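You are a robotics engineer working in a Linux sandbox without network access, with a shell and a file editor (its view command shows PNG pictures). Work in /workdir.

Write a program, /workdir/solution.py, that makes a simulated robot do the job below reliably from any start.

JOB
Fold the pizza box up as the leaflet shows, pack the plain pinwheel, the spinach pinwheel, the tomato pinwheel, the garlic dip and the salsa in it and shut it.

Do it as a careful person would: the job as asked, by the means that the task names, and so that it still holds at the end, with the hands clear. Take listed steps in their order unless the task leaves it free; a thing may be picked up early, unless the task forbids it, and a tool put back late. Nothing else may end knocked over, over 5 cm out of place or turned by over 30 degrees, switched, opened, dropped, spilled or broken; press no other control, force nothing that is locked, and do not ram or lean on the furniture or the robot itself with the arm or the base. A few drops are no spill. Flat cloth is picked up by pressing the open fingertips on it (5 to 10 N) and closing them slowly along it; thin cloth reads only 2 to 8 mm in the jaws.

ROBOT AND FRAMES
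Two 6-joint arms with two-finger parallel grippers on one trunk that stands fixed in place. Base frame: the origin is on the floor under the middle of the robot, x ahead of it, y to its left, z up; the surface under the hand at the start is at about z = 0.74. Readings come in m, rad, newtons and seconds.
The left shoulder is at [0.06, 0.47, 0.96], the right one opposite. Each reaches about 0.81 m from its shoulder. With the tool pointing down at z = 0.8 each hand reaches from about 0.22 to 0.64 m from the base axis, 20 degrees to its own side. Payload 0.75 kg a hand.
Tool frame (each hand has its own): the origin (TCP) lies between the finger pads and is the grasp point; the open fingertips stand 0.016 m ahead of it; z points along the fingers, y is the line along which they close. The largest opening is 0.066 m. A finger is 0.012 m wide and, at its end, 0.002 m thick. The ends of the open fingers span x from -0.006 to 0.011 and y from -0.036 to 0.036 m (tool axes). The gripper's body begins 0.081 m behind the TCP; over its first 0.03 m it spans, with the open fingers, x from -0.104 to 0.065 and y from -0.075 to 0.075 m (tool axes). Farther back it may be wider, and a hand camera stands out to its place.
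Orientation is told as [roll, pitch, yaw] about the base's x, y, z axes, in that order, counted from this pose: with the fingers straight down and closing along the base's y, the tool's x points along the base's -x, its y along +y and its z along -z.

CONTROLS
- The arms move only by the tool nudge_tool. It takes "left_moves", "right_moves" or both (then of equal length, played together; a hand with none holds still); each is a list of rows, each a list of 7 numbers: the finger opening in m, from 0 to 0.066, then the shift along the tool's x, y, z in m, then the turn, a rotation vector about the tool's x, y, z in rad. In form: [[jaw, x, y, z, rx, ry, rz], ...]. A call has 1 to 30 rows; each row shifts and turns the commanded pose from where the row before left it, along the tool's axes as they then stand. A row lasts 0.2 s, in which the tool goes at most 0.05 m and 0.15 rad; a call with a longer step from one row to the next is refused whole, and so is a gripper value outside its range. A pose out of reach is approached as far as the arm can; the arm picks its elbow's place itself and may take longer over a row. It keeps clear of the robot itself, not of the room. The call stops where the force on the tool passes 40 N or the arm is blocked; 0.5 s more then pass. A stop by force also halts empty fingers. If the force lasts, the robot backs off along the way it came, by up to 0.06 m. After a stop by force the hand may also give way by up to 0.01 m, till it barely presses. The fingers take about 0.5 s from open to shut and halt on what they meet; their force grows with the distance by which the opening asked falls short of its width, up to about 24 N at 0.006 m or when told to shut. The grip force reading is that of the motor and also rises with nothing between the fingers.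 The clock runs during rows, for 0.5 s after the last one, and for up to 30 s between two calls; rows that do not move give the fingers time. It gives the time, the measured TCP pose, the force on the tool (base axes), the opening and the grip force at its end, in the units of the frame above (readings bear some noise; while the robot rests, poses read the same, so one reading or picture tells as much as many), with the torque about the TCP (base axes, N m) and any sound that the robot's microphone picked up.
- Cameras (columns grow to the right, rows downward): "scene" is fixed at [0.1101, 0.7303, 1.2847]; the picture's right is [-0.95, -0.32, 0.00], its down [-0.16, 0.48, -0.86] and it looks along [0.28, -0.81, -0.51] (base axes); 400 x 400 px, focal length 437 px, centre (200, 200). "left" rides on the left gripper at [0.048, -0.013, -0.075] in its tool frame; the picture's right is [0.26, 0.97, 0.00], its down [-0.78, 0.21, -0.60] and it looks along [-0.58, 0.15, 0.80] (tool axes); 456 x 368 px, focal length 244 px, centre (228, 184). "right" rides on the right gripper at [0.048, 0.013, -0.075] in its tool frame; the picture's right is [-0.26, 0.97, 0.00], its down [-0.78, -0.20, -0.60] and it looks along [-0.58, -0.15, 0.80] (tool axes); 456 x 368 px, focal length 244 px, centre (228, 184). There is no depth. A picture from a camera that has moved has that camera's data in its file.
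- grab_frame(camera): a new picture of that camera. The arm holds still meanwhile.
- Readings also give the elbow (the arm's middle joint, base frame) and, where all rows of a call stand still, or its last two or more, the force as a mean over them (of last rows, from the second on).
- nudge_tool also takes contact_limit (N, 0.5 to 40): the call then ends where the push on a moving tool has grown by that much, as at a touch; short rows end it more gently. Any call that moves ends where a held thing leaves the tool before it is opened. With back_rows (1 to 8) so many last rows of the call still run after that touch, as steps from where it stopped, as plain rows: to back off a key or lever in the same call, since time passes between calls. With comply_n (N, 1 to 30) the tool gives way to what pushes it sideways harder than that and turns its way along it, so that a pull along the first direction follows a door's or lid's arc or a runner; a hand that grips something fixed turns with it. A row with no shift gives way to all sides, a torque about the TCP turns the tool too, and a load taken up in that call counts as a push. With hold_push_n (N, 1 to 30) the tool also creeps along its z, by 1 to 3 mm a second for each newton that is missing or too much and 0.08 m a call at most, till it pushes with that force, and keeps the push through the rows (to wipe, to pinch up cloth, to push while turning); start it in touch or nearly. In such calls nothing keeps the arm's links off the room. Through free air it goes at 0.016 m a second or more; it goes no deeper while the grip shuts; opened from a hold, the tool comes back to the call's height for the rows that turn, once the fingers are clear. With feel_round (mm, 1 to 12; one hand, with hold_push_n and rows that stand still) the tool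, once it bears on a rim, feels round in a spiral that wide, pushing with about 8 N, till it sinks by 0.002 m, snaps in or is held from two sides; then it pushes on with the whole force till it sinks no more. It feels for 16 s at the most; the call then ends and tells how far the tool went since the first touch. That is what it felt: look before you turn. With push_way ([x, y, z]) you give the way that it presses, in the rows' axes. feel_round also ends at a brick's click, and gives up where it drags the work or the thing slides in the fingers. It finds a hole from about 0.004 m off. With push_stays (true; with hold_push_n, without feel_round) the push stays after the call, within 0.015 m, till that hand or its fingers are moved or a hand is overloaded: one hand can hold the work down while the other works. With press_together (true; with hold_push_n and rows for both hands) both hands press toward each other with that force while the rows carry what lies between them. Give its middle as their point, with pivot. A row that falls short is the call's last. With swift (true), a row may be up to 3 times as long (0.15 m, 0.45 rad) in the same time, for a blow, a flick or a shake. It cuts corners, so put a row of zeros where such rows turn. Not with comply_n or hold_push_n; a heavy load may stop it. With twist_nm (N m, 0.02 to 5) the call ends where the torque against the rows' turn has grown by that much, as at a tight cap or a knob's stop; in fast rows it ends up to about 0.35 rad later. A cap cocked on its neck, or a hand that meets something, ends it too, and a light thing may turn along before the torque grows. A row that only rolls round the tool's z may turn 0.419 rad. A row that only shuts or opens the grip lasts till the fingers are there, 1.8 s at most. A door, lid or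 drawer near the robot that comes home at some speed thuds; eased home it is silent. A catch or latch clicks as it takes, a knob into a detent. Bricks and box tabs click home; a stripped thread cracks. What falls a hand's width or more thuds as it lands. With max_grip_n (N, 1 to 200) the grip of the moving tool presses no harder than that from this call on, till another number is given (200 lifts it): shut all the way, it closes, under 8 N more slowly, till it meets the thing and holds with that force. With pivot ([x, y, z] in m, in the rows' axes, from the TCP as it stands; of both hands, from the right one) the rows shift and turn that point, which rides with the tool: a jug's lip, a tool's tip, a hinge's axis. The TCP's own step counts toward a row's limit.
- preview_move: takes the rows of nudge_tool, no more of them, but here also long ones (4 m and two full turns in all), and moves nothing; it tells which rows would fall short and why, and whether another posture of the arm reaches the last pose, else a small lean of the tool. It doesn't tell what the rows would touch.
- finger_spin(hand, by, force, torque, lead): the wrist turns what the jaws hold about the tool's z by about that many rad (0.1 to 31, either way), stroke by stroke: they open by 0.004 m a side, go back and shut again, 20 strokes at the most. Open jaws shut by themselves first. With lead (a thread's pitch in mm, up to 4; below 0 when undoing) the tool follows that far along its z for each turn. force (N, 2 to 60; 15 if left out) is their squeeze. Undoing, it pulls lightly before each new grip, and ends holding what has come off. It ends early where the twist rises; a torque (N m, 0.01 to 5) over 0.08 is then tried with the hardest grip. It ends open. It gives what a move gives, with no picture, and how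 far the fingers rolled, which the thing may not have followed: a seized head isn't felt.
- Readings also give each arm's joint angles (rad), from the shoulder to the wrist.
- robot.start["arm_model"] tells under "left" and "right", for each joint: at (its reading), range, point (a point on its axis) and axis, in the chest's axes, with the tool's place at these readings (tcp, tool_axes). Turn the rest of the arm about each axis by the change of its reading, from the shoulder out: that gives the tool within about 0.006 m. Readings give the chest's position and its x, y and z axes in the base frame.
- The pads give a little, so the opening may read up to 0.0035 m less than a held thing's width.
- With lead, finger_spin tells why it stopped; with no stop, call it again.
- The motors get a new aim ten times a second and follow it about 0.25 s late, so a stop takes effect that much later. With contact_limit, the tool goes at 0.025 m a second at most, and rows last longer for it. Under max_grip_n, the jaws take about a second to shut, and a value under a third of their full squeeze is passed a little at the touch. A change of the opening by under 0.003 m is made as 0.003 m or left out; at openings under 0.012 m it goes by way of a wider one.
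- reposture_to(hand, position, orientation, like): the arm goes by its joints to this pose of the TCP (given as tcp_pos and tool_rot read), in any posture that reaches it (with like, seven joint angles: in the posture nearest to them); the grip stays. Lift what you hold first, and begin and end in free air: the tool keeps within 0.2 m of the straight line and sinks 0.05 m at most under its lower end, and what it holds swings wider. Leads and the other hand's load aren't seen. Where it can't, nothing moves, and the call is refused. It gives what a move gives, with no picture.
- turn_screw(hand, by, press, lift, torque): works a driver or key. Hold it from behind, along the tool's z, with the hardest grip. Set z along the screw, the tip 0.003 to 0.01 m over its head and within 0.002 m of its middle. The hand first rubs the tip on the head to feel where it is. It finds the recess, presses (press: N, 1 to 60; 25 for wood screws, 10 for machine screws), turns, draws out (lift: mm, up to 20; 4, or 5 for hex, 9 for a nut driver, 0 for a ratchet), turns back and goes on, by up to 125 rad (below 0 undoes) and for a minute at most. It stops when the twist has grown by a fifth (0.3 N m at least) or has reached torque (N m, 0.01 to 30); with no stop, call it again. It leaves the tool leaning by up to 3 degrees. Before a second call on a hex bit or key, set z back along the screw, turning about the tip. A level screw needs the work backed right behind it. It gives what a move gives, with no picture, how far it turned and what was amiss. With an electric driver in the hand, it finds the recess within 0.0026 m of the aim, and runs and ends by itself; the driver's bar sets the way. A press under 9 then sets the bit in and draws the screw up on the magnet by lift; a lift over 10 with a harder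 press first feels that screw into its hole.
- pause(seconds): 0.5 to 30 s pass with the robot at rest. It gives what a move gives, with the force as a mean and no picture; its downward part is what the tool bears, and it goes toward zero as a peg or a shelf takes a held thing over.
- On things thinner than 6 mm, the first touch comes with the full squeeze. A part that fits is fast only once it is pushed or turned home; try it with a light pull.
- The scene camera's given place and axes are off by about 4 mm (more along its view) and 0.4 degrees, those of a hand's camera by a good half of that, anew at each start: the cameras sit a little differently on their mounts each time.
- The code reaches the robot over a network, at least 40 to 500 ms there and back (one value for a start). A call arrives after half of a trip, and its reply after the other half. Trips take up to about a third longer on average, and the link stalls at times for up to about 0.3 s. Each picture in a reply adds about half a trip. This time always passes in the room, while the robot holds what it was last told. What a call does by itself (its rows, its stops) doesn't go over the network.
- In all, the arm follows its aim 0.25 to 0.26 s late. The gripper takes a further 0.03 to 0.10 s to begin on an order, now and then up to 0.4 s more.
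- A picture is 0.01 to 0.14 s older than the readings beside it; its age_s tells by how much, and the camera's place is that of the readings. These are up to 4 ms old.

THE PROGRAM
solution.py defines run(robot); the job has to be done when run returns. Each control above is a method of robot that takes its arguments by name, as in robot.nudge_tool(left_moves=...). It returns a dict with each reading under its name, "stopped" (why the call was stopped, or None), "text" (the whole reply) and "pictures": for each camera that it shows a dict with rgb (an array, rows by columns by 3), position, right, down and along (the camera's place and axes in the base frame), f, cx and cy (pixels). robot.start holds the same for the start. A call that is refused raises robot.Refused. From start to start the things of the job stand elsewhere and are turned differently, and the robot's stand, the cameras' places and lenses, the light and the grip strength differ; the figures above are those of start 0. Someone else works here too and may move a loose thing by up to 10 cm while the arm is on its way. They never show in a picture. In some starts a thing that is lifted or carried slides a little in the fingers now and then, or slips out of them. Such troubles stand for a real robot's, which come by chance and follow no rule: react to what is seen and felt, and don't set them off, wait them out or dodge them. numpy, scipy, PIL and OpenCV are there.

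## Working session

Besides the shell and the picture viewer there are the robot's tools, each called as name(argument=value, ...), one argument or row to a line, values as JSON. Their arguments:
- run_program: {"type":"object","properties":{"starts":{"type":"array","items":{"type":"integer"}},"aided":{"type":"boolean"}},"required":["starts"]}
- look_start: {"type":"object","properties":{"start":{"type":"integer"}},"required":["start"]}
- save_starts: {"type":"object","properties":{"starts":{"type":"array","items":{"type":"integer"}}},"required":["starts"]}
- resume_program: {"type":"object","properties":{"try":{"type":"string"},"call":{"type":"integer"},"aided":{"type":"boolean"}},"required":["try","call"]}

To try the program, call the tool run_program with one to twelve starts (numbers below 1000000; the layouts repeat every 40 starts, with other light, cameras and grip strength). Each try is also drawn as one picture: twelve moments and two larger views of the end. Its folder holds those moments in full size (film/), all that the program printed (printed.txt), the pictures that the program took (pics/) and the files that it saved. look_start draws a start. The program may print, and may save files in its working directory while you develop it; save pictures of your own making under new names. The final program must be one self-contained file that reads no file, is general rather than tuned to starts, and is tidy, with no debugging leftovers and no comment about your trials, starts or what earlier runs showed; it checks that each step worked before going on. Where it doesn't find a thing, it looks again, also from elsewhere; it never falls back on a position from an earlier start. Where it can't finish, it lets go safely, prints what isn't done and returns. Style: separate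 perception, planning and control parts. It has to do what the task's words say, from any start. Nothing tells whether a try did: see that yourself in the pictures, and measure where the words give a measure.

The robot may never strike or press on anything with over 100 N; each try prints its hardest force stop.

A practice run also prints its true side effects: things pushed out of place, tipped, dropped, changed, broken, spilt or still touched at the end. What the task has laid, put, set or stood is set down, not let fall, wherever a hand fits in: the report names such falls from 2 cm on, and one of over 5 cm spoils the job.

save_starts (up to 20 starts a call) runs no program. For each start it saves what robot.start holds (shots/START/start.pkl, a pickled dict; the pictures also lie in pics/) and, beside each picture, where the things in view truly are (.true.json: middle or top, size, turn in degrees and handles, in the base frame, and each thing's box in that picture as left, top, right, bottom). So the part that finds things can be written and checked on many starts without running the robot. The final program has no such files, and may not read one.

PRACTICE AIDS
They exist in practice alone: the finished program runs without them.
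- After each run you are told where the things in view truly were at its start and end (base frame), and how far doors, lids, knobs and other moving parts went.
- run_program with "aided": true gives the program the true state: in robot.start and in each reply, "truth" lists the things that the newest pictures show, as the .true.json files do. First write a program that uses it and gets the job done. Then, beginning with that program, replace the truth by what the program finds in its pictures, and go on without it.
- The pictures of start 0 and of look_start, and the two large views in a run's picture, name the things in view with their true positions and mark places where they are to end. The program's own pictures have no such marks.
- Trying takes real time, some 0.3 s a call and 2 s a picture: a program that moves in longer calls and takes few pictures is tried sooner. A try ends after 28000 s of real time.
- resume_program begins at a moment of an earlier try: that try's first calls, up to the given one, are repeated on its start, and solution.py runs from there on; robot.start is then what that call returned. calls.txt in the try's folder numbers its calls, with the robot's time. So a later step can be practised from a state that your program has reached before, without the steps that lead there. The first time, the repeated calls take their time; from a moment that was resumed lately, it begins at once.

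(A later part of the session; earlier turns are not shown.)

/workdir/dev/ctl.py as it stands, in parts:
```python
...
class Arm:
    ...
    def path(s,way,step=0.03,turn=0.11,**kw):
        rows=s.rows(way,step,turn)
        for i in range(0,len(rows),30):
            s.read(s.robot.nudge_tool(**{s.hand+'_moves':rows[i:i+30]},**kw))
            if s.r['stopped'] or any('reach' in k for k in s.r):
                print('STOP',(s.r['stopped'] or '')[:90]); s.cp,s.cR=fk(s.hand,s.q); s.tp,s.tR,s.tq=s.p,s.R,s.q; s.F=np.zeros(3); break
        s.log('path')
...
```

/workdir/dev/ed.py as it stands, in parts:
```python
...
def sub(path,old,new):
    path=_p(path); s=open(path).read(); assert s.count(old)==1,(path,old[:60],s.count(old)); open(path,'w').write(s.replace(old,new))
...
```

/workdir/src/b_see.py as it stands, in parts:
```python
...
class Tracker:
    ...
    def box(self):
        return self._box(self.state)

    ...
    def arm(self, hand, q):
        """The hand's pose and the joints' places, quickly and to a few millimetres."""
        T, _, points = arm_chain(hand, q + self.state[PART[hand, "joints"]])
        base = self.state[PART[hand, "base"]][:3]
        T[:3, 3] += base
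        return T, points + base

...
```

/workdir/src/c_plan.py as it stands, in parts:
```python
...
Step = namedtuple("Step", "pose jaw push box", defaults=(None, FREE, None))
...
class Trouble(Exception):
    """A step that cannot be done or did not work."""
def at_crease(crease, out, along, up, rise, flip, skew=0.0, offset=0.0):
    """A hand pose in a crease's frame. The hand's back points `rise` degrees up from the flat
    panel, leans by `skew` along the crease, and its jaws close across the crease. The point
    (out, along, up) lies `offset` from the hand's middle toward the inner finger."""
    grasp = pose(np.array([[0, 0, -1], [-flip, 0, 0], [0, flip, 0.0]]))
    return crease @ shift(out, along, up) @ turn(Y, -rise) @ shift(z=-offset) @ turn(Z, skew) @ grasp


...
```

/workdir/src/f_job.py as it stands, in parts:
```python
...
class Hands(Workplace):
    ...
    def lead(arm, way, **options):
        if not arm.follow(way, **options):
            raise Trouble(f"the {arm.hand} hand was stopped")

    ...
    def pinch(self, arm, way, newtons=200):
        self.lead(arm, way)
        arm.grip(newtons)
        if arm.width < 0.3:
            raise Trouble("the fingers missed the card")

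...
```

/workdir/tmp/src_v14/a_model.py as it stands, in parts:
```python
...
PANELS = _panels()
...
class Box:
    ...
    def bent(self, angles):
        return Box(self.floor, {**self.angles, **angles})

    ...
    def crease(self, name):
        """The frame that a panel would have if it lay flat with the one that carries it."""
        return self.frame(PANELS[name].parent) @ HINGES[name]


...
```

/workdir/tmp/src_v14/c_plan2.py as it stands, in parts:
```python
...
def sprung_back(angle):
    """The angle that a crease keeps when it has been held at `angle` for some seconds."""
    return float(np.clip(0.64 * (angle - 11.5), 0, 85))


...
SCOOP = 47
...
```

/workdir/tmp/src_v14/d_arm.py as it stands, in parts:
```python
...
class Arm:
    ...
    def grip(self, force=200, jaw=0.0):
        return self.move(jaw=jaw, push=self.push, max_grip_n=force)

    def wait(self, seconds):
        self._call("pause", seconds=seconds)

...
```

```bash
cd /workdir && cat dev/ed.py && python3 - <<'EOF'
import sys
sys.path.insert(0,'/workdir/dev')
from ed import sub
sub('c_plan2','''    if grasp.angle == SCOOP:
        length = PANELS[name].length
        near = [Step(at_crease(box.crease(name), out, grasp.along, up, 50, grasp.flip, grasp.skew, offset=-15), 30)
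                for out, up in ((length + 38, 50), (length + 14, 7), (length + 9, 5), (length - 15, 4.5))] + [Step(contact, 12)]
        result = result.bent({name: max(box.angles[name], sprung_back(SCOOP))})
    else:
''','''    if grasp.angle == SCOOP:
        result = result.bent({name: max(box.angles[name], sprung_back(SCOOP))})
    if grasp.angle == SCOOP and box.angles[name] < 26:      # too low to be taken straight along its slope
        length = PANELS[name].length
        near = [Step(at_crease(box.crease(name), out, grasp.along, up, 50, grasp.flip, grasp.skew, offset=-15), 30)
                for out, up in ((length + 38, 50), (length + 14, 7), (length + 9, 5), (length - 15, 4.5))] + [Step(contact, 12)]
    else:
''')
sub('f_job','''    def pinch(self, arm, way, newtons=200):
        self.lead(arm, way)
        arm.grip(newtons)
        if arm.width < 0.3:
            raise Trouble("the fingers missed the card")
''','''    def pinch(self, arm, plan, first_step=0, newtons=200):
        """Takes hold of a panel. Till the fingers have it, the box is expected to stay as it is."""
        result, plan.result = plan.result, self.box
        self.lead(arm, plan["near"][first_step:])
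        arm.grip(newtons)
        if arm.width < 0.3:
            raise Trouble("the fingers missed the card")
        plan.result = result
''')
sub('f_job','''            self.pinch(arm, plan["near"])
            self.lead(arm, plan["work"])
            if seconds:''','''            self.pinch(arm, plan)
            self.lead(arm, plan["work"])
            if seconds:''')
sub('f_job','self.pinch(arm, plan["near"][-1:])','self.pinch(arm, plan, first_step=-1)')
sub('f_job','self.pinch(arm, plan["near"], 20)','self.pinch(arm, plan, newtons=20)')
sub('f_job','''            self.pinch(arm, plan["near"])
            self.lead(arm, plan["work"])
            arm.wait(10)
            half''','''            self.pinch(arm, plan)
            self.lead(arm, plan["work"])
            arm.wait(10)
            half''')
EOF
grep -n "pinch\|SCOOP" src/*.py dev/h*.py | head -40; cat dev/h21.py; cat dev/h5.py
```

```text
def _p(path): return '/workdir/'+(path if '/' in path else f'src/{path}.py')
def sub(path,old,new):
    path=_p(path); s=open(path).read(); assert s.count(old)==1,(path,old[:60],s.count(old)); open(path,'w').write(s.replace(old,new))
def cut(path,start,end,new=''):
    path=_p(path); s=open(path).read(); assert s.count(start)==1,(path,start,s.count(start)); i=s.index(start); j=s.index(end,i+len(start)) if end else len(s); open(path,'w').write(s[:i]+new+s[j:])
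def add(path,new): open(_p(path),'a').write(new)
src/c_plan2.py:69:SCOOP = 47
src/c_plan2.py:74:    """The right hand pinches a panel, which thereby takes the grasp's angle if it has one, and
src/c_plan2.py:81:    if grasp.angle == SCOOP:
src/c_plan2.py:82:        result = result.bent({name: max(box.angles[name], sprung_back(SCOOP))})
src/c_plan2.py:83:    if grasp.angle == SCOOP and box.angles[name] < 26:      # too low to be taken straight along its slope
src/c_plan3.py:17:def pinching(grasps, course, holds=(), push=FREE):
src/c_plan3.py:23:    return [Grasp(side + " back ear", 40, 4 * s, flip, skew * s, SCOOP) for skew in (12, 3, 22) for flip in FLIPS]
src/c_plan3.py:39:    return pinching(slanting_ear_grasps(side), partial(bend, {side + " side": 50}))
src/c_plan3.py:43:    return pinching(wall_grasps(name, 84, 33), partial(bend, {name: 146}))
src/c_plan3.py:47:    return pinching(wall_grasps(wing, 84, 24, 30, 10), partial(wing_bend, wing), floor_holds() if held else ())
src/c_plan3.py:52:    return pinching([Grasp(ear, 36, 4 * up, flip, skew * up) for skew in (90, 78, 102) for flip in FLIPS],
src/c_plan3.py:60:    return pinching(grasps, partial(tip, "front wall", 52, 26), holds)
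src/c_plan3.py:85:    return pinching(wall_grasps("front wall"), partial(tip, "back wall", 84, 29), push=down(7))
src/c_plan3.py:90:    return pinching([Grasp(wing, 22, -54 * s, flip, -skew * s) for skew in (65, 78, 90) for flip in FLIPS],
src/c_plan3.py:95:    return pinching([Grasp("flap", 20, along, flip, skew) for skew in (0, -15, 15) for along in (0, -35, 35) for flip in FLIPS],
src/c_plan3.py:152:    return pinching(grasps, partial(slide, place))
src/f_job.py:83:    def pinch(self, arm, plan, first_step=0, newtons=200):
src/f_job.py:109:            self.pinch(arm, plan)
src/f_job.py:120:            self.pinch(arm, plan, first_step=-1)
src/f_job.py:130:            self.pinch(arm, plan, newtons=20)
src/f_job.py:139:            self.pinch(arm, plan)
dev/h13.py:11:            with W.doing(pinching(wall_grasps(wing,84,out,30),course,holds),5,{wing:4}) as (arm,plan):
dev/h13.py:12:                W.pinch(arm,plan); snap(); print('pinched',a(wing),arm.width,arm.squeeze)
_rs=Job._raise_side; _forced=set()
def _rs2(self,side):
    if side not in _forced and 12<self.box.angles[side+' back ear']<=21 and self.box.angles[side+' side']<=12: _forced.add(side); self.ear_tried=True; print('FORCED relift')
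    return _rs(self,side)
Job._raise_side=_rs2
_ro=Room._route
def _ro2(self,*a):
    w=_ro(self,*a)
    if not w: print('NOWAY',self.tracker.rival)
    return w
Room._route=_ro2
def run(robot):
    W=begin(robot,Job); QUIET[0]=True; TALK[0]=False; LIMIT[0]=SPY.t+2600
    stages=[('s',W.get_bearings),('a',W.raise_sides),('b',partial(W.turn_ears_in,'front')),('c',W.roll_front_wall),('d',partial(W.turn_ears_in,'back')),
            ('e',W.raise_lid_flaps),('f',W.raise_back_wall),('g',W.pack),('h',W.shut)]
    if 'e' in getattr(W,'done',''): W.bends_owed=dict.fromkeys(WINGS,0)
    try:
        for name,f in stages:
            if name in getattr(W,'done',''): continue
            ONLY[:]=[] if name in 'sabc' else ["FBE","NBE","BW","L","FWi","NWi","FL"]
            f(); snap(); W.done=getattr(W,'done','')+name; print(SPY.n,'DONE',name,'t=%.0f'%SPY.t,describe(truth()),goods(W) if name in 'gh' else ''); checkpoint(name,W)
        W.clear_hands(); snap(); print('END',describe(truth()))
    except (Trouble,Enough) as t: print('TROUBLE',repr(t))
    finally: savelog()
def run(robot):
    W=begin(robot,Job); QUIET[0]=True; TALK[0]=False; LIMIT[0]=SPY.t+2600
    stages=[('s',W.get_bearings),('a',W.raise_sides),('b',partial(W.turn_ears_in,'front')),('c',W.roll_front_wall),('d',partial(W.turn_ears_in,'back')),
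            ('e',W.raise_lid_flaps),('f',W.raise_back_wall),('g',W.pack),('h',W.shut)]
    if 'e' in getattr(W,'done',''): W.bends_owed=dict.fromkeys(WINGS,0)
    try:
        for name,f in stages:
            if name in getattr(W,'done',''): continue
            ONLY[:]=[] if name in 'sabc' else ["FBE","NBE","BW","L","FWi","NWi","FL"]
            f(); snap(); W.done=getattr(W,'done','')+name; print(SPY.n,'DONE',name,'t=%.0f'%SPY.t,describe(truth()),goods(W) if name in 'gh' else ''); checkpoint(name,W)
        W.clear_hands(); snap(); print('END',describe(truth()))
    except (Trouble,Enough) as t: print('TROUBLE',repr(t))
    finally: savelog()
```

```bash
cd /workdir && cat src/c_plan3.py src/e_work.py
```

```text
# ---- the ways in which each action may be done, the best first -------------------------

FLIPS = (1, -1)
ALONG_WALL = (0, -35, 35, -65, 65)


def lifting(name):
    return Action([partial(edge_lift, name, flip, along) for along in ((0,) if "ear" in name else ALONG_WALL) for flip in FLIPS])


def squeezing(name):
    return Action([partial(squeeze_up, name, flip, along) for along in ALONG_WALL for flip in FLIPS])


def pinching(grasps, course, holds=(), push=FREE):
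    return Action([partial(handling, grasp, course, push=push) for grasp in grasps], holds)


def slanting_ear_grasps(side):
    s = SIDES[side]
    return [Grasp(side + " back ear", 40, 4 * s, flip, skew * s, SCOOP) for skew in (12, 3, 22) for flip in FLIPS]


def wall_grasps(name, angle=None, out=27, aside=55, askew=18):
    return [Grasp(name, out, along, flip, skew, angle)
            for skew in (0, -askew, askew) for along in (0, -aside, aside) for flip in FLIPS]


def floor_holds():
    """The left hand keeps the box in place."""
    return [partial(hold_down, "left", (u, v, CARD / 2), lean, heading, OPEN) for u, v, lean, heading in (
        (0, 10, 32, 100), (0, 20, 38, 115), (-30, 38, 32, 90), (40, 36, 37, 98), (-25, 20, 38, 112), (45, 22, 39, 112))]


def tilting(side):
    """A slanting ear serves as a handle to give its side a first bend."""
    return pinching(slanting_ear_grasps(side), partial(bend, {side + " side": 50}))


def overbending(name):
    return pinching(wall_grasps(name, 84, 33), partial(bend, {name: 146}))


def overbending_wing(wing, held=True):
    return pinching(wall_grasps(wing, 84, 24, 30, 10), partial(wing_bend, wing), floor_holds() if held else ())


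def rolling(ear):
    up = SIDES[ear.split()[0]] * (1 if "back" in ear else -1)
    return pinching([Grasp(ear, 36, 4 * up, flip, skew * up) for skew in (90, 78, 102) for flip in FLIPS],
                    partial(bend, {ear: 150}), floor_holds() if "back" in ear else ())


def tipping_forward():
    grasps = [Grasp(side + " side", 30, -along * SIDES[side], flip, -skew * SIDES[side])
              for side in ("near", "far") for skew in (35, 45) for along in (65, 35) for flip in FLIPS]
    holds = [partial(hold_down, "left", (0, 135, CARD / 2), lean, heading, 14) for lean in (30, 37) for heading in (100, 120)]
    return pinching(grasps, partial(tip, "front wall", 52, 26), holds)


def rolling_over():
    return Action([partial(roll_over, along, flip, skew) for skew in (15, 27) for along in (15, 40) for flip in FLIPS],
                  [partial(hold_down, "right", (u, -35, CARD / 2), lean, -90, OPEN, newtons=16)
                   for lean in (34, 26) for u in (0, 30)])


def seating_tabs():
    return Action([partial(tab_seat, along, flip, skew)
                   for skew in (0, -15, 15) for along in (0, -35, 35) for flip in FLIPS])


def pressing_wall_top():
    return Action([partial(hold_down, "right", (0, 98, 52), lean, heading, OPEN, newtons=25)
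                   for lean in (0, 15) for heading in (-90, 90)])


def pressing_lid():
    return Action([partial(hold_down, "right", (0, v, 49), lean, -90, OPEN, newtons=18)
                   for v in (45, 20) for lean in (10, 22, 32)])


def tipping_back():
    return pinching(wall_grasps("front wall"), partial(tip, "back wall", 84, 29), push=down(7))


def raising_wing(wing):
    s = SIDES[wing.split()[0]]
    return pinching([Grasp(wing, 22, -54 * s, flip, -skew * s) for skew in (65, 78, 90) for flip in FLIPS],
                    partial(bend, {wing: 118}), floor_holds())


def raising_flap():
    return pinching([Grasp("flap", 20, along, flip, skew) for skew in (0, -15, 15) for along in (0, -35, 35) for flip in FLIPS],
                    partial(bend, {"flap": 146}), floor_holds())


def pushing_lid(shut=False):
    tucks = [partial(flap_tuck, across, lean) for lean in (36, 41) for across in (0, -30)]
    return Action([partial(lid_push, shut, across, skew) for skew in (0, -20, 20) for across in (0, -30, 30)],
                  tucks if shut else floor_holds())


SPOTS = [(39, -30), (-40, -36), (-3, 7), (38, 46), (-40, 48)]
SPARE_SPOTS = [(u, v) for v in range(-56, 57, 14) for u in range(-56, 57, 14)]
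PACKING_LEANS = 30, 22, 37, 14, 44


def setting_down(spot, leans=PACKING_LEANS, beside=()):
    return Action([partial(set_down, spot, heading, lean, list(beside)) for lean in leans for heading in (-26, -13, -40, 0, 20)])


def picking_up(foot, lean, beside):
    return Action([partial(pick_up, heading, lean + more, beside, foot) for more in (0, -8, 8, -15, 15)
                   for heading in (-25, 0, 25, -50, 50, -75, 75)])


def toppling(face, others):
    return Action([partial(topple, face, heading, lean, [disc_block(place, 0) for place in others])
                   for lean in PACKING_LEANS for heading in (0, -30, 30)])


def ferrying(room, foot, others, tray, box):
    """How to take up the disc at `foot` and how to set it down on a free spot in the box, at about the same lean."""
    beside, best, takes = [disc_block(place, 0) for place in others] + rim_blocks(tray), (-3, None, None), {}
    taken = [apply(inverse(box.floor), place)[:2] / MM for place in others]

    def free(spots):
        return [spot for spot in spots if all(np.linalg.norm(spot - place) > 2 * RADIUS + 2 for place in taken)]

    for spots, enough in ((free(SPOTS), 6), (free(SPARE_SPOTS), 0)):
        for spot, lean in itertools.product(spots, PACKING_LEANS):
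            if best[0] >= enough:
                break
            spare, put, _ = room.choose(setting_down(spot, [lean], beside), box, best[0])
            if put:
                takes[lean] = takes.get(lean) or room.choose(picking_up(foot, lean, beside), box)
                best = max(best, (min(spare, takes[lean][0]), takes[lean][1], put), key=lambda way: way[0])
    if not best[1]:
        raise Trouble("there is no room for the hand")
    return partial(pick_up, *best[1].args[:-1]), best[2]


def carrying(box, place):
    grasps = wall_grasps("front wall") if box.angles["inner wall"] > 80 else []
    for side in SIDES:
        if box.angles[side + " side"] > 55:
            grasps += wall_grasps(side + " side", max(84, box.angles[side + " side"]))
        elif box.angles[side + " back ear"] > 12:
            grasps += slanting_ear_grasps(side)
    return pinching(grasps, partial(slide, place))


def dragging(box, place):
    return Action([partial(drag, (u, v, CARD / 2), lean, heading, place)
                   for v in (-90, -170, 0) for u in (0, 50, -50) for lean, heading in ((0, -90), (20, -120))])


class Workplace:
    """Both arms with what is known about the room: goes to places and looks at things."""

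    def __init__(self, robot):
        self.tracker = Tracker(robot.start)
        self.arms = {hand: Arm(robot, hand, self.tracker) for hand in SIGN}
        self.left, self.right = self.arms["left"], self.arms["right"]
        self.left.partner, self.right.partner = self.right, self.left
        self.room = Room(self.tracker, self.arms)
        self.tray, self.view, self.alarms = None, None, {}
        self.goods, self.views_of_goods = {}, deque(maxlen=12)

    @property
    def box(self):
        return self.tracker.box

    @property
    def clicks(self):
        return self.left.clicks + self.right.clicks

    def go(self, arm, goal, jaw=OPEN):
        """Through free air to a pose or a posture."""
        q = goal if np.ndim(goal) == 1 else self.tracker.joints_for(arm.hand, goal)
        if q is None:
            raise Trouble(f"the {arm.hand} hand cannot reach")
        arm.anchor()
        jaw = 0 if arm.loaded else jaw
        if not arm.swing(self.room.route(arm.hand, q, max(jaw, arm.width)), jaw):
            raise Trouble(f"the {arm.hand} arm was stopped on its way")

    def park(self, arm):
        rest = pose(position=(0.29, -0.52 * SIGN[arm.hand], 1.06)) @ DOWN
        if np.linalg.norm((arm.pose - rest)[:3, 3]) > 0.03:
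            self.go(arm, rest)

    def look(self, arm, search=0.0):
        sight = arm.sight()
        verdict = self.tracker.correct(sight, search)
        self.view = self.tracker.camera(arm.hand, arm.q, arm.heading), sight.picture
        return verdict

    def look_at(self, arm, target, distances, like=DOWN, spread=30):
        """Takes the nearest of some viewpoints of a place."""
        views = self.room.viewpoints(arm.hand, np.asarray(target), like, distances, spread, 8)
        views = views or self.room.viewpoints(arm.hand, np.asarray(target), like, (0.15, 0.55), 80, 4)
        if not views:
            raise Trouble(f"the {arm.hand} hand finds nowhere to look from")
        self.go(arm, min(views, key=lambda q: travel(q, arm.q)))

    def find_box(self, arm, within=0.13):
        """Looks for the box from high up, wherever it has got to."""
        for attempt in range(6):
            self.look_at(arm, apply(self.box.floor, (0, self.room.random.uniform(-0.08, 0.05), 0)), (0.34, 0.46),
                         spread=20 + 10 * attempt)
            if self.look(arm, within) == FITS and self.tracker.last.matched > 300:
                return
        raise Trouble("the box is not to be seen")

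    def study(self, arm, spots, measures, within, distances=(0.14, 0.3), tries=4, decide=False):
        """Looks at some spots, given as hand poses, till the doubt about some measures is small; to `decide`,
        also till the estimate has no rival. Tells whether the box has been seen to be as estimated."""
        tracker, seen = self.tracker, False

        def drawback(q):
            telling = np.log(tracker.contrast(arm.hand, q) + 200) if decide and tracker.rival else 0
            return np.log(tracker.doubt(measures, arm.hand, q) + within / 2) + 0.25 * travel(q, arm.q) - telling / 2

        for attempt in range(tries):
            views = [q for T in spots for q in self.room.viewpoints(
                arm.hand, T[:3, 3], T, distances, 45 + 10 * attempt, 40 // len(spots))]
            if not views:
                distances = (distances[0], distances[1] + 0.1)
                continue
            self.go(arm, min(views, key=drawback))
            verdict = self.look(arm)
            if verdict == DIFFERS and self.look(arm, 0.05) != FITS:
                self.find_box(arm)
            seen |= verdict != UNCLEAR
            if verdict == FITS and tracker.doubt(measures) < within and not (decide and tracker.rival):
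                break
        return seen

    def check(self, arm, creases):
        """Looks how far some creases are bent."""
        creases = list({**dict.fromkeys(creases), **self.tracker.rival})
        places = [apply(self.box.frame(name), PANELS[name].outline.mean(0)) for name in creases]
        spots = [leaning(arm.hand, place, 15) @ turn(Z, roll) for place in places for roll in (-70, 0, 70)]
        if not self.study(arm, spots, self.tracker.bends(creases), 1.5, tries=5, decide=True):
            raise Trouble("the box is not clearly seen")
        self.tracker.rival = {}

    def box_is_elsewhere(self, arm):
        """Looks whether the box has left its place. An alarm that has just proved false is not raised again."""
        last = self.alarms.pop(arm.hand, None)
        if self.look(arm) != DIFFERS or last is not None and np.linalg.norm(last - self.box.floor[:3, 3]) < 0.008:
            return False
        self.alarms[arm.hand] = self.box.floor[:3, 3]
        self.tracker.expect(slip=30)
        return True

    def in_box(self, place, edge=72):
        return np.abs(apply(inverse(self.box.floor), place)[:2]).max() < edge * MM

    def _ground(self, place):
        if self.in_box(place, 97):
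            return TABLE + CARD * MM
        return TABLE + TRAY_FLOOR * MM * (np.abs(apply(inverse(self.tray), place) / MM) < TRAY / 2)[:2].all()

    def spot(self, middle, within):
        """Notes where the left camera shows goods round a place, and returns their names."""
        self.look(self.left)
        self.views_of_goods.append(self.view)
        camera, picture = self.view
        found = name_discs(find_discs(camera, picture, middle, within), self.goods)
        for name, disc in found.items():
            self.goods[name] = camera.on_level(camera.pixels(disc.top), self._ground(disc.top) + HEIGHT * MM) - Z * HEIGHT * MM
        self.room.things["goods"] = [disc_block(foot, 10) for foot in self.goods.values()]
        return list(found)

    def lies_at(self, foot):
        """Whether the left camera shows a disc at a place close by."""
        self.look(self.left)
        return any(disc.roundness > 0.5 and np.linalg.norm((disc.top - foot)[:2]) < 0.008
                   for disc in find_discs(*self.view, foot, 0.02))

    def seek(self, name, first):
        """Looks for one of the goods: at a likely place, then all over the tray, at the box and between them."""
        box = self.box.floor[:3, 3]
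        quarters = apply(self.tray, TRAY * MM / 4 * np.array([(-1, -1, 0), (1, -1, 0), (1, 1, 0), (-1, 1, 0)]))
        for attempt, place in enumerate([first, first] + [*quarters, (self.tray[:3, 3] + box) / 2, box] * 3):
            place = place + self.room.random.normal(0, 0.005 * attempt, 3) * [1, 1, 0]
            self.look_at(self.left, place, (0.22, 0.34), leaning("left", place, 5), 25 + 2 * attempt)
            if name in self.spot(place, 0.2):
                return
        self.goods.pop(name, None)
        raise Trouble(f"the {name} is not to be seen")

    def others(self, name):
        return [place for other, place in self.goods.items() if other != name]

    def on_edge(self, name):
        """The face of one of the goods, if the latest pictures show it standing on its edge."""
        places = level_grid((self.tray + self.box.floor)[:3, 3] / 2, 0.26, 4 * MM, RADIUS + 2)
        u, v, _ = apply(inverse(self.box.floor), places).T / MM
        free = (np.maximum(np.abs(u), np.abs(v)) < 80) | (np.abs(u) > 112) | (v > 116)
        for other in self.others(name):
            free &= np.linalg.norm((places - other)[:, :2], axis=1) > 32 * MM
        return find_on_edge(self.views_of_goods, places[free])

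    def survey(self):
        """Finds the blank and what stands round it, and learns the errors of both arms on the blank's outline."""
        right, left = self.right, self.left
        for arm in (right, left):
            arm.anchor()
        self.park(left)
        self.find_box(right, 0.2)
        self.room.things["unseen"] = [block(np.eye(4), (500, -900, 740), (900, 900, 1010), 0),
                                      block(np.eye(4), (150, 0, 740), (900, 900, 870), 0)]
        self._learn_arm(right, [(u, v) for u in (-120, 120) for v in (-260, -120, 100)], 3)
        leaflet = self._find(right, find_leaflet, (0.66, -0.2, 0.84), turn(Y, -50) @ DOWN, "leaflet")
        self.room.things["leaflet"] = [block(leaflet, -LEAFLET / 2 * [0, 1, 0], LEAFLET * [0, 0.5, 1] + [150, 0, 0], 14)]
        self.tracker.lookalikes += faces(leaflet, -LEAFLET / 2 * [0, 1, 0], LEAFLET * [0, 0.5, 1])
        self.room.things["unseen"] = [block(np.eye(4), (150, 0, 740), (900, 900, 870), 0)]
        self._learn_arm(right, [(u, v) for u in (-120, 120) for v in (-260, -120, 100)], 4)
        self.park(right)
        self._learn_arm(left, [(u, 150) for u in (-100, 0, 100)], 3, (0.28, 0.42))
        self.find_tray((0.44, 0.2, TABLE))
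        self.look_at(left, (0.43, 0.42, TABLE), (0.36, 0.46))
        self.look(left)
        clutter = [(np.eye(4), (*spots.min(0) / MM, 740), (*spots.max(0) / MM, 855)) for spots in find_clutter(*self.view)]
        self.room.things["clutter"] = [block(frame, low - 50 * Z, high, 10) for frame, low, high in clutter]
        for thing in clutter + [(self.tray, -TRAY / 2 * [0.85, 0.8, 0], TRAY / 2 * [0.85, 0.8, 4])]:
            self.tracker.lookalikes += faces(*thing)
        del self.room.things["unseen"]
        self._learn_arm(left, [(u, 150) for u in (-100, 0, 100)], 4)
        return True

    def find_tray(self, near):
        self.tray = self._find(self.left, find_tray, near, DOWN, "tray")
        self.room.things["tray"] = tray_blocks(self.tray)

    def _learn_arm(self, arm, places, looks, distances=(0.14, 0.36)):
        spots = [leaning(arm.hand, apply(self.box.floor, np.array([u, v, 0]) * MM), 30) @ turn(X, lean) @ turn(Z, roll)
                 for (u, v), (lean, roll) in zip(itertools.cycle(places), itertools.product((-25, 25), (-100, 0, 100)))]
        misses = np.concatenate([self.tracker.misses(arm.hand, T, "floor") for T in spots])
        joints = np.degrees(np.eye(len(FIRST_SPREAD))[PART[arm.hand, "joints"]])
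        self.study(arm, spots, np.r_[misses, joints], 0, distances, looks)

    def _find(self, arm, finder, where, like, name):
        views = []
        for attempt in range(6):
            self.look_at(arm, where + self.room.random.normal(0, 0.02 * attempt, 3) * [1, 1, 0], (0.34, 0.48), like)
            self.look(arm)
            views.append(self.view)
            found = finder(views[-3:]) if len(views) > 1 else None
            if found is not None:
                return found
        raise Trouble(f"the {name} is not to be seen")
```

```bash
cd /workdir && cat src/a_model.py
```

```text
"""Fold a pizza box from its flat blank, pack five things in it and shut it.

Parts of this file: models (arm, gripper, box), perception, planning, control, and the job.
Poses are 4 x 4 matrices in metres; a hand's pose is that of the point midway between its
fingertips. Places on the box are given in millimetres and angles in degrees.
"""
import itertools
import re
from collections import Counter, deque, namedtuple
from contextlib import contextmanager, suppress
from functools import partial

import cv2
import numpy as np
from scipy.optimize import linear_sum_assignment
from scipy.sparse.csgraph import dijkstra
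from scipy.spatial.transform import Rotation

# ======================================================================================
# MODELS
# ======================================================================================

MM = 0.001
TABLE = 0.74
X, Y, Z = np.eye(3)


def pose(rotation=np.eye(3), position=(0, 0, 0)):
    T = np.zeros((4, 4))
    T[:3, :3], T[:3, 3], T[3, 3] = rotation, position, 1
    return T


def shift(x=0.0, y=0.0, z=0.0):
    """A translation given in millimetres."""
    return pose(position=(x * MM, y * MM, z * MM))


def spin(vector):
    """The rotation matrix of a rotation vector."""
    return cv2.Rodrigues(np.asarray(vector, float))[0]


def turn(axis, degrees):
    return pose(spin(axis * np.radians(degrees)))


def rotation_vector(R):
    return Rotation.from_matrix(R[:3, :3]).as_rotvec()


def inverse(T):
    return pose(T[:3, :3].T, -T[:3, :3].T @ T[:3, 3])


def apply(T, points):
    return np.asarray(points) @ T[:3, :3].T + T[:3, 3]


def blend(A, B, k):
    return pose(A[:3, :3] @ spin(k * rotation_vector(A[:3, :3].T @ B[:3, :3])),
                A[:3, 3] + k * (B[:3, 3] - A[:3, 3]))


def apart(A, B):
    """How far two poses are from each other, with a turn counted as the way of a point 0.15 m out."""
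    return np.hypot(np.linalg.norm((A - B)[:3, 3]), 0.15 * np.linalg.norm(rotation_vector(inverse(A) @ B)))


def steps(first, last, most):
    """Values from just after `first` to `last`, at most `most` apart."""
    return np.linspace(first, last, max(1, int(np.ceil(abs(last - first) / most))) + 1)[1:]


# ---- the arms ------------------------------------------------------------------------

SIGN = {"left": -1, "right": 1}
OTHER = {"left": "right", "right": "left"}
SHOULDER = {"left": np.array([0.06, 0.47, 0.96]), "right": np.array([0.06, -0.47, 0.96])}
UPPER_ARM, FOREARM, HAND = np.array([0.05955, 0.0, 0.3]), 0.3, 0.2157
JOINT_RANGE = np.array([[-3.05, -1.815, 0.035, -3.05, -1.83, -3.05], [3.05, 1.222, 3.107, 3.05, 2.2, 3.05]])
WRIST_TO_TOOL = np.array([[0, 0, 1], [0, 1, 0], [-1, 0, 0.0]])
DOWN = pose(np.diag([-1.0, 1.0, -1.0]))
TIP_TO_TCP = shift(z=-16)
OPEN = 66.0
PLATFORM = np.array([(-200, -620, 770), (160, 620, 830)])     # two corners of what both arms stand on


def read_pose(reply, hand):
    """A hand's pose as the robot reads it."""
    turned = Rotation.from_euler("xyz", reply[hand + "_tool_rot"]).as_matrix()
    return pose(turned, reply[hand + "_tcp_pos"]) @ DOWN @ inverse(TIP_TO_TCP)


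def arm_chain(hand, q):
    """The hand's pose, the joints' axes and a point on each axis."""
    s, shoulder = SIGN[hand], SHOULDER[hand]
    waist = spin(Z * s * q[0])
    elbow = shoulder + waist @ spin(Y * q[1]) @ UPPER_ARM
    fore = waist @ spin(Y * (q[1] + q[2] - np.pi / 2))
    wrist = elbow + fore[:, 0] * FOREARM
    rolled = fore @ spin(X * s * q[3])
    last = rolled @ spin(Y * q[4]) @ spin(X * s * q[5])
    axes = np.array([s * Z, waist[:, 1], waist[:, 1], s * fore[:, 0], rolled[:, 1], s * last[:, 0]])
    points = np.array([shoulder, shoulder, elbow, elbow, wrist, wrist])
    return pose(last @ WRIST_TO_TOOL, wrist + last[:, 0] * HAND), axes, points


def arm_joints(hand, T, like=None):
    """The joint angles for a hand pose, elbow up; None if it is too far.
    With `like`, the wrist takes the posture nearest to those angles."""
    s = SIGN[hand]
    w = T[:3, 3] - T[:3, 2] * HAND - SHOULDER[hand]
    upper, far = np.linalg.norm(UPPER_ARM), np.linalg.norm(w)
    if not 0.02 < far < upper + FOREARM - 1e-4:
        return None
    yaw, bend = np.arctan2(w[1], w[0]), np.arctan2(UPPER_ARM[0], UPPER_ARM[2])
    lift = np.arccos((upper ** 2 + far ** 2 - FOREARM ** 2) / (2 * upper * far))
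    q1 = np.pi / 2 - np.arcsin(w[2] / far) - lift - bend
    q2 = np.pi + bend - np.arccos((upper ** 2 + FOREARM ** 2 - far ** 2) / (2 * upper * FOREARM))
    M = (spin(Z * yaw) @ spin(Y * (q1 + q2 - np.pi / 2))).T @ T[:3, :3] @ WRIST_TO_TOOL.T
    q = np.array([s * yaw, q1, q2, s * np.arctan2(M[1, 0], -M[2, 0]),
                  np.arccos(np.clip(M[0, 0], -1, 1)), s * np.arctan2(M[0, 1], M[0, 2])])
    if like is None:
        return q
    both = [like + (p - like + np.pi) % (2 * np.pi) - np.pi for p in (q, other_wrist(q))]
    return min(both, key=lambda p: np.abs(p - like).sum())


def other_wrist(q):
    """The same hand pose with the forearm rolled half a turn."""
    return (q * [1, 1, 1, 1, -1, 1] + [0, 0, 0, np.pi, 0, np.pi] + np.pi) % (2 * np.pi) - np.pi


def joint_margin(q):
    return min((q - JOINT_RANGE[0]).min(), (JOINT_RANGE[1] - q).min())


def gravity_torques(hand, q):
    T, axes, points = arm_chain(hand, q)
    torque = np.zeros(6)
    for mass, centre, joints in ((0.8, (points[1] + points[2]) / 2, 2), (0.6, (points[2] + points[4]) / 2, 4),
                                 (0.8, points[4] + T[:3, 2] * 0.08, 6)):
        lever = centre - points[:joints]
        torque[:joints] += 9.81 * mass * (axes[:joints, 1] * lever[:, 0] - axes[:joints, 0] * lever[:, 1])
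    return torque


# ---- the box -------------------------------------------------------------------------
# The blank's own frame lies in the middle of the floor, halfway through the card:
# u points to the far side, v to the front wall.

CARD = 2.6
SIDES = {"far": 1, "near": -1}
WINGS = "far wing", "near wing"


class Panel:
    """A stiff piece of the blank. Its frame sits on its crease: x runs out over the panel,
    y along the crease, and z out of the face that ends up inside the box."""

    def __init__(self, parent, crease, heading, outline):
        self.parent = parent
        self.flat = shift(*crease) @ turn(Z, heading)
        self.outline = apply(inverse(self.flat), np.c_[outline, np.zeros(len(outline))] * MM)
        x, y = self.outline[:, 0], self.outline[:, 1]
        if (x * np.roll(y, -1) - y * np.roll(x, -1)).sum() < 0:
            self.outline = self.outline[::-1]
        self.length = x.max() / MM


def _panels():
    def both(half):
        return half + [(-u, v) for u, v in half[::-1]]

    panels = {
        "floor": Panel(None, (0, 0), 0, both([(96.5, -101.6), (96.5, 101.6)])),
        "front wall": Panel("floor", (0, 101.6), 90, both([(98, 101.6), (98, 150.5)])),
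        "wall top": Panel("front wall", (0, 150.5), 90, both([(96, 150.5), (96, 157.4)])),
        "inner wall": Panel("wall top", (0, 157.4), 90, both(
            [(94.5, 157.4), (92, 203), (71, 203), (68, 206), (37, 206), (34, 203)])),
        "back wall": Panel("floor", (0, -101.6), -90, both([(96.5, -101.6), (96.5, -150.8)])),
        "lid": Panel("back wall", (0, -150.8), -90, both([(92.2, -150.8), (92.2, -343.5)])),
        "flap": Panel("lid", (0, -343.5), -90, both([(86, -343.5), (75, -383.5)])),
    }
    for side, s in SIDES.items():
        def sided(points):
            return [(s * u, v) for u, v in points]

        panels[side + " side"] = Panel("floor", (s * 96.5, 0), 90 - 90 * s, sided(
            [(96.5, -98.2), (145.5, -98.2), (145.5, 98.2), (96.5, 98.2)]))
        panels[side + " front ear"] = Panel(side + " side", (s * 122, 98.2), 90, sided(
            [(100, 98.2), (143.5, 98.2), (143.5, 138), (134, 156.4), (100, 156.4)]))
        panels[side + " back ear"] = Panel(side + " side", (s * 122, -98.2), -90, sided(
            [(100, -98.2), (143.5, -98.2), (143.5, -138), (134, -156.4), (100, -156.4)]))
        panels[side + " wing"] = Panel("lid", (s * 92.2, -250), 90 - 90 * s, sided(
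            [(92.2, -157), (103.5, -161.5), (114, -171.5), (122.3, -185), (131.1, -201), (131.1, -322), (92.2, -337)]))
    return panels


PANELS = _panels()
CREASES = list(PANELS)[1:]
HINGES = {name: inverse(PANELS[PANELS[name].parent].flat) @ PANELS[name].flat for name in CREASES}


def lineage(name):
    """A panel and the panels that carry it."""
    return [name] + lineage(PANELS[name].parent) if name else []


class Box:
    """The place of the box's floor and the angles of its creases."""

    def __init__(self, floor, angles):
        self.floor, self.angles, self._frames = floor, dict(angles), {"floor": floor}

    def bent(self, angles):
        return Box(self.floor, {**self.angles, **angles})

    def placed(self, floor):
        return Box(floor, self.angles)

    def frame(self, name):
        if name not in self._frames:
            self._frames[name] = self.crease(name) @ turn(Y, -self.angles[name])
        return self._frames[name]

    def frames(self):
        return {name: self.frame(name) for name in PANELS}

    def crease(self, name):
        """The frame that a panel would have if it lay flat with the one that carries it."""
        return self.frame(PANELS[name].parent) @ HINGES[name]


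def on_table(x, y, yaw):
    return pose(spin(Z * yaw), (x, y, TABLE + CARD * MM / 2))


# ---- the other things ----------------------------------------------------------------

LEAFLET_LEAN, LEAFLET = turn(Y, 28.6), np.array([0, 415, 301])
TRAY, TRAY_FLOOR, TRAY_RIM = np.array([270, 170, 12]), 4, 9
GOODS = "plain pinwheel", "spinach pinwheel", "tomato pinwheel", "garlic dip", "salsa"
RADIUS, HEIGHT = 24.8, 20      # each of them is such a disc
HELD = np.array([3.5, 0, -6])  # the place in the hand's frame where the pads hold one
```

```bash
cd /workdir && cat src/c_plan.py
```

```text
# ======================================================================================
# PLANNING
# ======================================================================================

FREE = np.zeros((2, 3))
Step = namedtuple("Step", "pose jaw push box", defaults=(None, FREE, None))


def pushing(force, at=0.0):
    """A force that the hand exerts, `at` millimetres from its middle along its closing line."""
    return np.array([force, np.multiply(force, at)])


def down(newtons, at=0.0):
    return pushing(-Z * newtons, at)


Action = namedtuple("Action", "options holds", defaults=((),))
AMPLE, ENOUGH, TOO_TIGHT = 14, 3, -3     # millimetres to spare, beyond the margins of things
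MOST_EFFORT = 15000                      # postures to try in one search for a place


class Trouble(Exception):
    """A step that cannot be done or did not work."""


def at_crease(crease, out, along, up, rise, flip, skew=0.0, offset=0.0):
    """A hand pose in a crease's frame. The hand's back points `rise` degrees up from the flat
    panel, leans by `skew` along the crease, and its jaws close across the crease. The point
    (out, along, up) lies `offset` from the hand's middle toward the inner finger."""
    grasp = pose(np.array([[0, 0, -1], [-flip, 0, 0], [0, flip, 0.0]]))
    return crease @ shift(out, along, up) @ turn(Y, -rise) @ shift(z=-offset) @ turn(Z, skew) @ grasp


def on_panel(crease, angle, out, along, flip, skew=0.0, ahead=0.0):
    """The hand with its fingertips on either face of a panel that is folded by `angle`."""
    return at_crease(crease @ turn(Y, -angle), out, along, 0, ahead, flip, skew)


# ---- keeping clear -------------------------------------------------------------------

def block(frame, low, high, margin, rounded=False):
    """A solid between two corners (mm) of a frame, to be kept `margin` millimetres away from."""
    low, high = np.array(low, float), np.array(high, float)
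    return inverse(frame @ shift(*(low + high) / 2)), np.abs(high - low) / 2 * MM, margin * MM, rounded


def disc_block(foot, margin):
    return block(pose(position=foot), (-RADIUS, -RADIUS, 0), (RADIUS, RADIUS, HEIGHT), margin, True)


def tray_blocks(tray):
    """The tray, and the space over it where the goods may lie."""
    corner, inner = TRAY * [0.5, 0.5, 1], TRAY * [0.5, 0.5, 0] + [-15, -15, TRAY_FLOOR + HEIGHT]
    return [block(tray, high * [-1, -1, -3], high, 8) for high in (corner, inner)]


def rim_blocks(tray):
    corner = TRAY * [0.5, 0.5, 1]
    return [block(tray @ turn(Z, half), low, corner, 0) for half in (0, 180)
            for low in ((corner[0] - TRAY_RIM, -corner[1], 0), (-corner[0], corner[1] - TRAY_RIM, 0))]


def beam(a, b, radius, margin):
    frame = pose(Rotation.align_vectors([b - a], [Z])[0].as_matrix(), a)
    return block(frame, (-radius, -radius, -radius), (radius, radius, np.linalg.norm(b - a) / MM + radius), margin)


class Solids:
    def __init__(self, blocks):
        self.to_local, self.halves, self.margins, self.rounded = (np.array(part) for part in zip(*blocks))

    def gap(self, points, radii):
        """How many millimetres a set of balls has to spare."""
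        local = points @ self.to_local[:, :3, :3].transpose(0, 2, 1) + self.to_local[:, None, :3, 3]
        local[self.rounded] = np.linalg.norm(local[self.rounded, :, :2], axis=2)[..., None] * X + local[self.rounded] * Z
        beyond = np.abs(local) - self.halves[:, None]
        distance = np.linalg.norm(np.maximum(beyond, 0), axis=2) + np.minimum(beyond.max(2), 0)
        return (distance - radii - self.margins[:, None]).min() / MM


HAND_PARTS = [((-35, -75, -127), (35, 75, -97)), ((-104, -25, -150), (-35, 25, -100)), ((35, -30, -125), (62, 30, -90))]
FINGER_SECTIONS = np.array([(0, -1.3, 8.2, 0, 3), (15, -7, 11, 1.5, 9), (30, -12, 14, 3, 15), (50, -19, 17, 5, 22),
                            (75, -25, 17, 7, 28)])     # so far behind the tip: least and most x, least and most y


def hand_points(pitch):
    return np.concatenate([
        np.stack(np.meshgrid(*[np.linspace(a, b, int((b - a) / pitch) + 2) for a, b in zip(*part)]), -1).reshape(-1, 3)
        for part in HAND_PARTS]) * MM


def finger_points(backs):
    sections = np.array([np.interp(backs, FINGER_SECTIONS[:, 0], column) for column in FINGER_SECTIONS.T]).T
    return np.array([(x, y, -back) for back, x0, x1, y0, y1 in sections for x in (x0, (x0 + x1) / 2, x1) for y in (y0, y1)])


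def both_fingers(points, jaw):
    points = (points + [0, jaw / 2, 0]) * MM
    return np.r_[points, points * [1, -1, 1]]


HAND_POINTS, FINGER_POINTS = hand_points(26), finger_points(FINGER_SECTIONS[:, 0])
FINE_HAND_POINTS, FINE_FINGER_POINTS = hand_points(8), finger_points(np.arange(0, 76, 4))
ROBOT = Solids([block(np.eye(4), *PLATFORM, 22)]
               + [block(pose(position=shoulder), low, high, 22) for shoulder in SHOULDER.values()
                  for low, high in (((-100, -100, -130), (90, 100, -85)), ((-55, -55, -85), (55, 55, 30)))])


def arm_balls(T, joints, jaw):
    """Balls (middles, radii) that cover a hand, its wrist and its forearm; the fingers' come first."""
    hand = apply(T, np.r_[both_fingers(FINGER_POINTS, jaw), HAND_POINTS])
    links = np.r_[np.linspace(apply(T, (0, 0, -0.15)), joints[4], 3), np.linspace(joints[4], joints[2], 9)[1:]]
    return np.r_[hand, links], np.r_[np.zeros(len(hand)), np.full(len(links), 0.036)]


def box_blocks(box, margin):
    return [block(frame, PANELS[name].outline.min(0) / MM, PANELS[name].outline.max(0) / MM, margin)
            for name, frame in box.frames().items()]


def table_block(margin):
    return block(np.eye(4), (-1000, -1500, 0), (1500, 1500, TABLE / MM), margin)


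class Room:
    """What the arms must keep clear of, and ways and viewpoints that do so."""

    def __init__(self, tracker, arms):
        self.tracker, self.arms, self.random, self.effort = tracker, arms, np.random.default_rng(0), 0
        self.things = {"unseen": [block(np.eye(4), (500, -900, 740), (900, 900, 1010), 0),
                                  block(np.eye(4), (150, -900, 740), (900, 900, 870), 0)]}

    def _things(self, but=()):
        return [part for name, thing in self.things.items() if name not in but for part in thing]

    def _arm_blocks(self, hand, q, jaw, margin):
        T, joints = self.tracker.arm(hand, q)
        return [block(T, *part, margin) for part in HAND_PARTS] + [
            block(T, (-20, -jaw / 2 - 22, -97), (16, jaw / 2 + 22, 0), margin - 10),
            beam(apply(T, (0, 0, -0.15)), joints[4], 36, margin), beam(joints[4], joints[2], 36, margin),
            beam(joints[2], joints[1], 40, margin)]

    def solids(self, hand, wary=True):
        """All that is in the way of a hand that travels, and if `wary`, all that may be."""
        other = self.arms[OTHER[hand]]
        return Solids([table_block(12)] + self._things() + box_blocks(self.tracker.box, 26 if self.arms[hand].loaded else 14)
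                      + self._arm_blocks(other.hand, other.q, other.jaw, 30) + (self._unsure_blocks(hand) if wary else []))

    def _unsure_blocks(self, hand):
        """The panels at the angles between the estimate and its rival, except where the hand is now."""
        box, rival, arm = self.tracker.box, self.tracker.rival, self.arms[hand]
        balls, blocks = arm_balls(*self.tracker.arm(hand, arm.aim_q), arm.jaw), []
        for share in (0.25, 0.5, 0.75, 1) if rival else ():
            shape = box.bent({name: (1 - share) * box.angles[name] + share * angle for name, angle in rival.items()})
            blocks += [part for part, known in zip(box_blocks(shape, 14), box_blocks(box, 14))
                       if not np.allclose(part[0], known[0]) and Solids([part]).gap(*balls) > 0]
        return blocks

    def gap(self, hand, q, jaw, solids):
        """The millimetres that a posture has to spare; the joints' ends and a straight wrist count as well."""
        T, _, joints = arm_chain(hand, q)
        reach = (0.602 - np.linalg.norm(joints[4] - joints[0])) / MM
        return min(ROBOT.gap(*arm_balls(T, joints, jaw)), solids.gap(*arm_balls(*self.tracker.arm(hand, q), jaw)),
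                   (joint_margin(q) - 0.04) * 200, (q[4] - 0.22) * 200, reach)

    def spare(self, plan, holder=None, floor=-1000):
        """The millimetres that an arm has to spare while its fingers work on the box, beside
        a hand that holds the box down. Below `floor`, the exact figure does not matter."""
        blocks = self._things(("tray", "goods") if plan.close else ())
        if holder:
            blocks += self._arm_blocks(holder.hand, self.tracker.joints_for(holder.hand, holder.contact), holder.start.jaw, 25)
        solids, least, postures = Solids(blocks), np.inf, [None]
        for step in plan.samples:
            self.effort += 1
            postures.append(self.tracker.joints_for(plan.hand, step.pose, postures[-1]))
            least = -1000 if postures[-1] is None else min(least, self.gap(plan.hand, postures[-1], step.jaw, solids))
            if least <= floor:
                return least
        for step, q in zip(plan.samples, postures[1:]):
            points, radii = (part[2 * len(FINGER_POINTS):] for part in arm_balls(*self.tracker.arm(plan.hand, q), 0))
            gap = Solids([table_block(2)] + (box_blocks(step.box, 2) if step.box else [])).gap(points, radii)
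            least = min(least, gap) if gap < 0 else least
        if plan.close:
            points, solids = np.r_[both_fingers(FINE_FINGER_POINTS, plan.start.jaw), FINE_HAND_POINTS], Solids(plan.close)
            least = min(least, *(3 * solids.gap(apply(step.pose, points), 0) for step in plan["near"][1:]))
        return least

    def room_for(self, box):
        """The millimetres that the box has to spare at its place."""
        points = np.concatenate([apply(frame, RIMS[name][0][::3]) for name, frame in box.frames().items()])
        return min(Solids(self._things()).gap(points, 0) + 6, ROBOT.gap(points, 0) + 16)

    def _room_on_way(self, plan, box):
        """The millimetres that the box has to spare while it is moved, if that is too little and less than it has now."""
        least = min((self.room_for(step.box) for step in plan.samples if step.box), default=AMPLE)
        return least if least < min(0, self.room_for(box)) - 2 else AMPLE

    def choose(self, action, box, floor=-1000):
        """The first way of doing an action that has ample room, or else the roomiest: (spare, option, hold)."""
        best, most = (floor, None, None), self._room_on_way(action.options[0](box), box)
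        for hold in action.holds or [None]:
            holder = hold and hold(box)
            limit = min(most, self.spare(holder, floor=best[0])) if hold else most
            for option in action.options:
                if best[0] >= limit:
                    break
                spare = min(limit, self.spare(option(box), holder, best[0]))
                if spare > best[0]:
                    best = spare, option, hold
            if best[0] >= most:
                break
        return best

    def place_for(self, needs, liked, box, carry):
        """The place nearest to a liked one where the box has room for some actions, given as
        (action, crease angles), and to which `carry` can bring it: (spare, place)."""
        def distance(offset):
            return np.linalg.norm(np.multiply(offset, (1, 0.7, 2.5)))

        best, self.effort = (TOO_TIGHT, None), 0
        for offset in sorted(itertools.product(range(-45, 46, 15), range(-80, 81, 20), range(-15, 16, 5)), key=distance):
            if self.effort > MOST_EFFORT or best[0] >= max(ENOUGH + 1 - distance(offset) / 40, AMPLE - distance(offset) / 4):
                break
            place = on_table(liked[0] + offset[0] * MM, liked[1] + offset[1] * MM, np.radians(liked[2] + offset[2]))
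            spare = min(AMPLE, self.room_for(box.placed(place)) + AMPLE / 2)
            for need in list(needs) if spare > best[0] else ():
                spare = min(spare, self.choose(need[0], box.bent(need[1]).placed(place), best[0] + 1)[0])
                if spare <= best[0] + 1:
                    needs, spare = [need] + [other for other in needs if other is not need], best[0]
                    break
            if spare > best[0]:
                way = self.choose(carry(place), box, max(best[0] - AMPLE / 2, TOO_TIGHT))
                if way[1]:
                    best = max(best, (min(spare, way[0] + AMPLE / 2), place), key=lambda pair: pair[0])
        return best

    def route(self, hand, goal, jaw):
        """Postures that lead through free air from where the arm is to the goal."""
        way = self._route(hand, goal, jaw, self.solids(hand)) or self._route(hand, goal, jaw, self.solids(hand, wary=False))
        if not way:
            raise Trouble(f"the {hand} hand finds no free way")
        return way

    def _route(self, hand, goal, jaw, solids):
        start = self.arms[hand].aim_q
        nodes = [start, goal] + [q for end in (start, goal) for q in self._ways_out(hand, end)]
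        ends = [(q, min(0, self.gap(hand, q, jaw, solids)) - 1.5) for q in (start, goal)]

        def free(a, b):
            for k in sorted(steps(0, 1, 0.014 / max(travel(a, b), 1e-6)), key=lambda k: abs(k - 0.5)):
                q = a + k * (b - a)
                allowed = min(least * max(0, 1 - travel(q, end) / 0.12) for end, least in ends)
                if self.gap(hand, q, jaw, solids) < allowed - 0.5:
                    return False
            return True

        known = {}
        for _ in range(5):
            lengths = np.array([[travel(a, b) + 0.1 * np.abs(a - b).max() + 0.02 for b in nodes] for a in nodes])
            while True:
                for pair in (pair for pair, ok in known.items() if not ok):
                    lengths[pair] = lengths[pair[::-1]] = np.inf
                before = dijkstra(lengths, indices=1, return_predecessors=True)[1]
                if before[0] < 0:
                    break
                path = [0]
                while path[-1] != 1:
                    path.append(before[path[-1]])
                for pair in zip(path, path[1:]):
                    if pair not in known:
                        known[pair] = free(nodes[pair[0]], nodes[pair[1]])
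                    if not known[pair]:
                        break
                else:
                    return [nodes[k] for k in path[1:]]
            tries = (start + self.random.random(6) * (goal - start) + self.random.normal([0, -0.3, 0, 0, 0, 0], 0.35)
                     for _ in range(400))
            nodes += itertools.islice((q for q in tries if self.gap(hand, q, jaw, solids) > 8), 10)
        return None

    def _ways_out(self, hand, q):
        T = self.tracker.hand_pose(hand, q)
        poses = [T @ shift(z=-40), T @ shift(z=-90), shift(z=50) @ T, shift(z=130) @ T]
        postures = [self.tracker.joints_for(hand, place, q) for place in poses]
        return [q for q in postures + [q - [0, 0.25, 0, 0, 0, 0], q - [0, 0.6, -0.1, 0, 0, 0]] if q is not None]

    def viewpoints(self, hand, target, like, distances, spread=50, count=40):
        """Free postures, turned up to `spread` degrees from the pose `like`, that show the target above the fingers."""
        solids, found = self.solids(hand), []
        focal, centre, _ = self.tracker.lens[hand]
        for _ in range(count * 15):
            turned = self.random.uniform(-1, 1, 3) * np.radians(spread) * [0.8, 0.8, 1.4]
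            place = pose(like[:3, :3] @ spin(turned)) @ self.tracker.mount[hand]
            ray = place[:3, :3] @ np.r_[(self.random.uniform((180, 75), (290, 125)) - centre) / focal, 1]
            place[:3, 3] = target - ray / np.linalg.norm(ray) * self.random.uniform(*distances)
            if behind_platform(place[:3, 3], target[None])[0]:
                continue
            q = self.tracker.joints_for(hand, place @ inverse(self.tracker.mount[hand]))
            if q is not None and ray[2] < -0.3 and self.gap(hand, q, OPEN, solids) > 6:
                found.append(q)
            if len(found) == count:
                break
        return found


def travel(a, b):
    """About how far the hand's parts go between two postures, in metres."""
    return np.abs(a - b) @ [0.5, 0.5, 0.4, 0.2, 0.2, 0.1]


def leaning(hand, place, lean):
    """The hand over a place, its back leaning toward its shoulder and its camera on that side."""
    away = place - SHOULDER[hand]
    return pose(position=place) @ turn(Z, np.degrees(np.arctan2(away[1], away[0]))) @ turn(Y, -lean) @ DOWN
```

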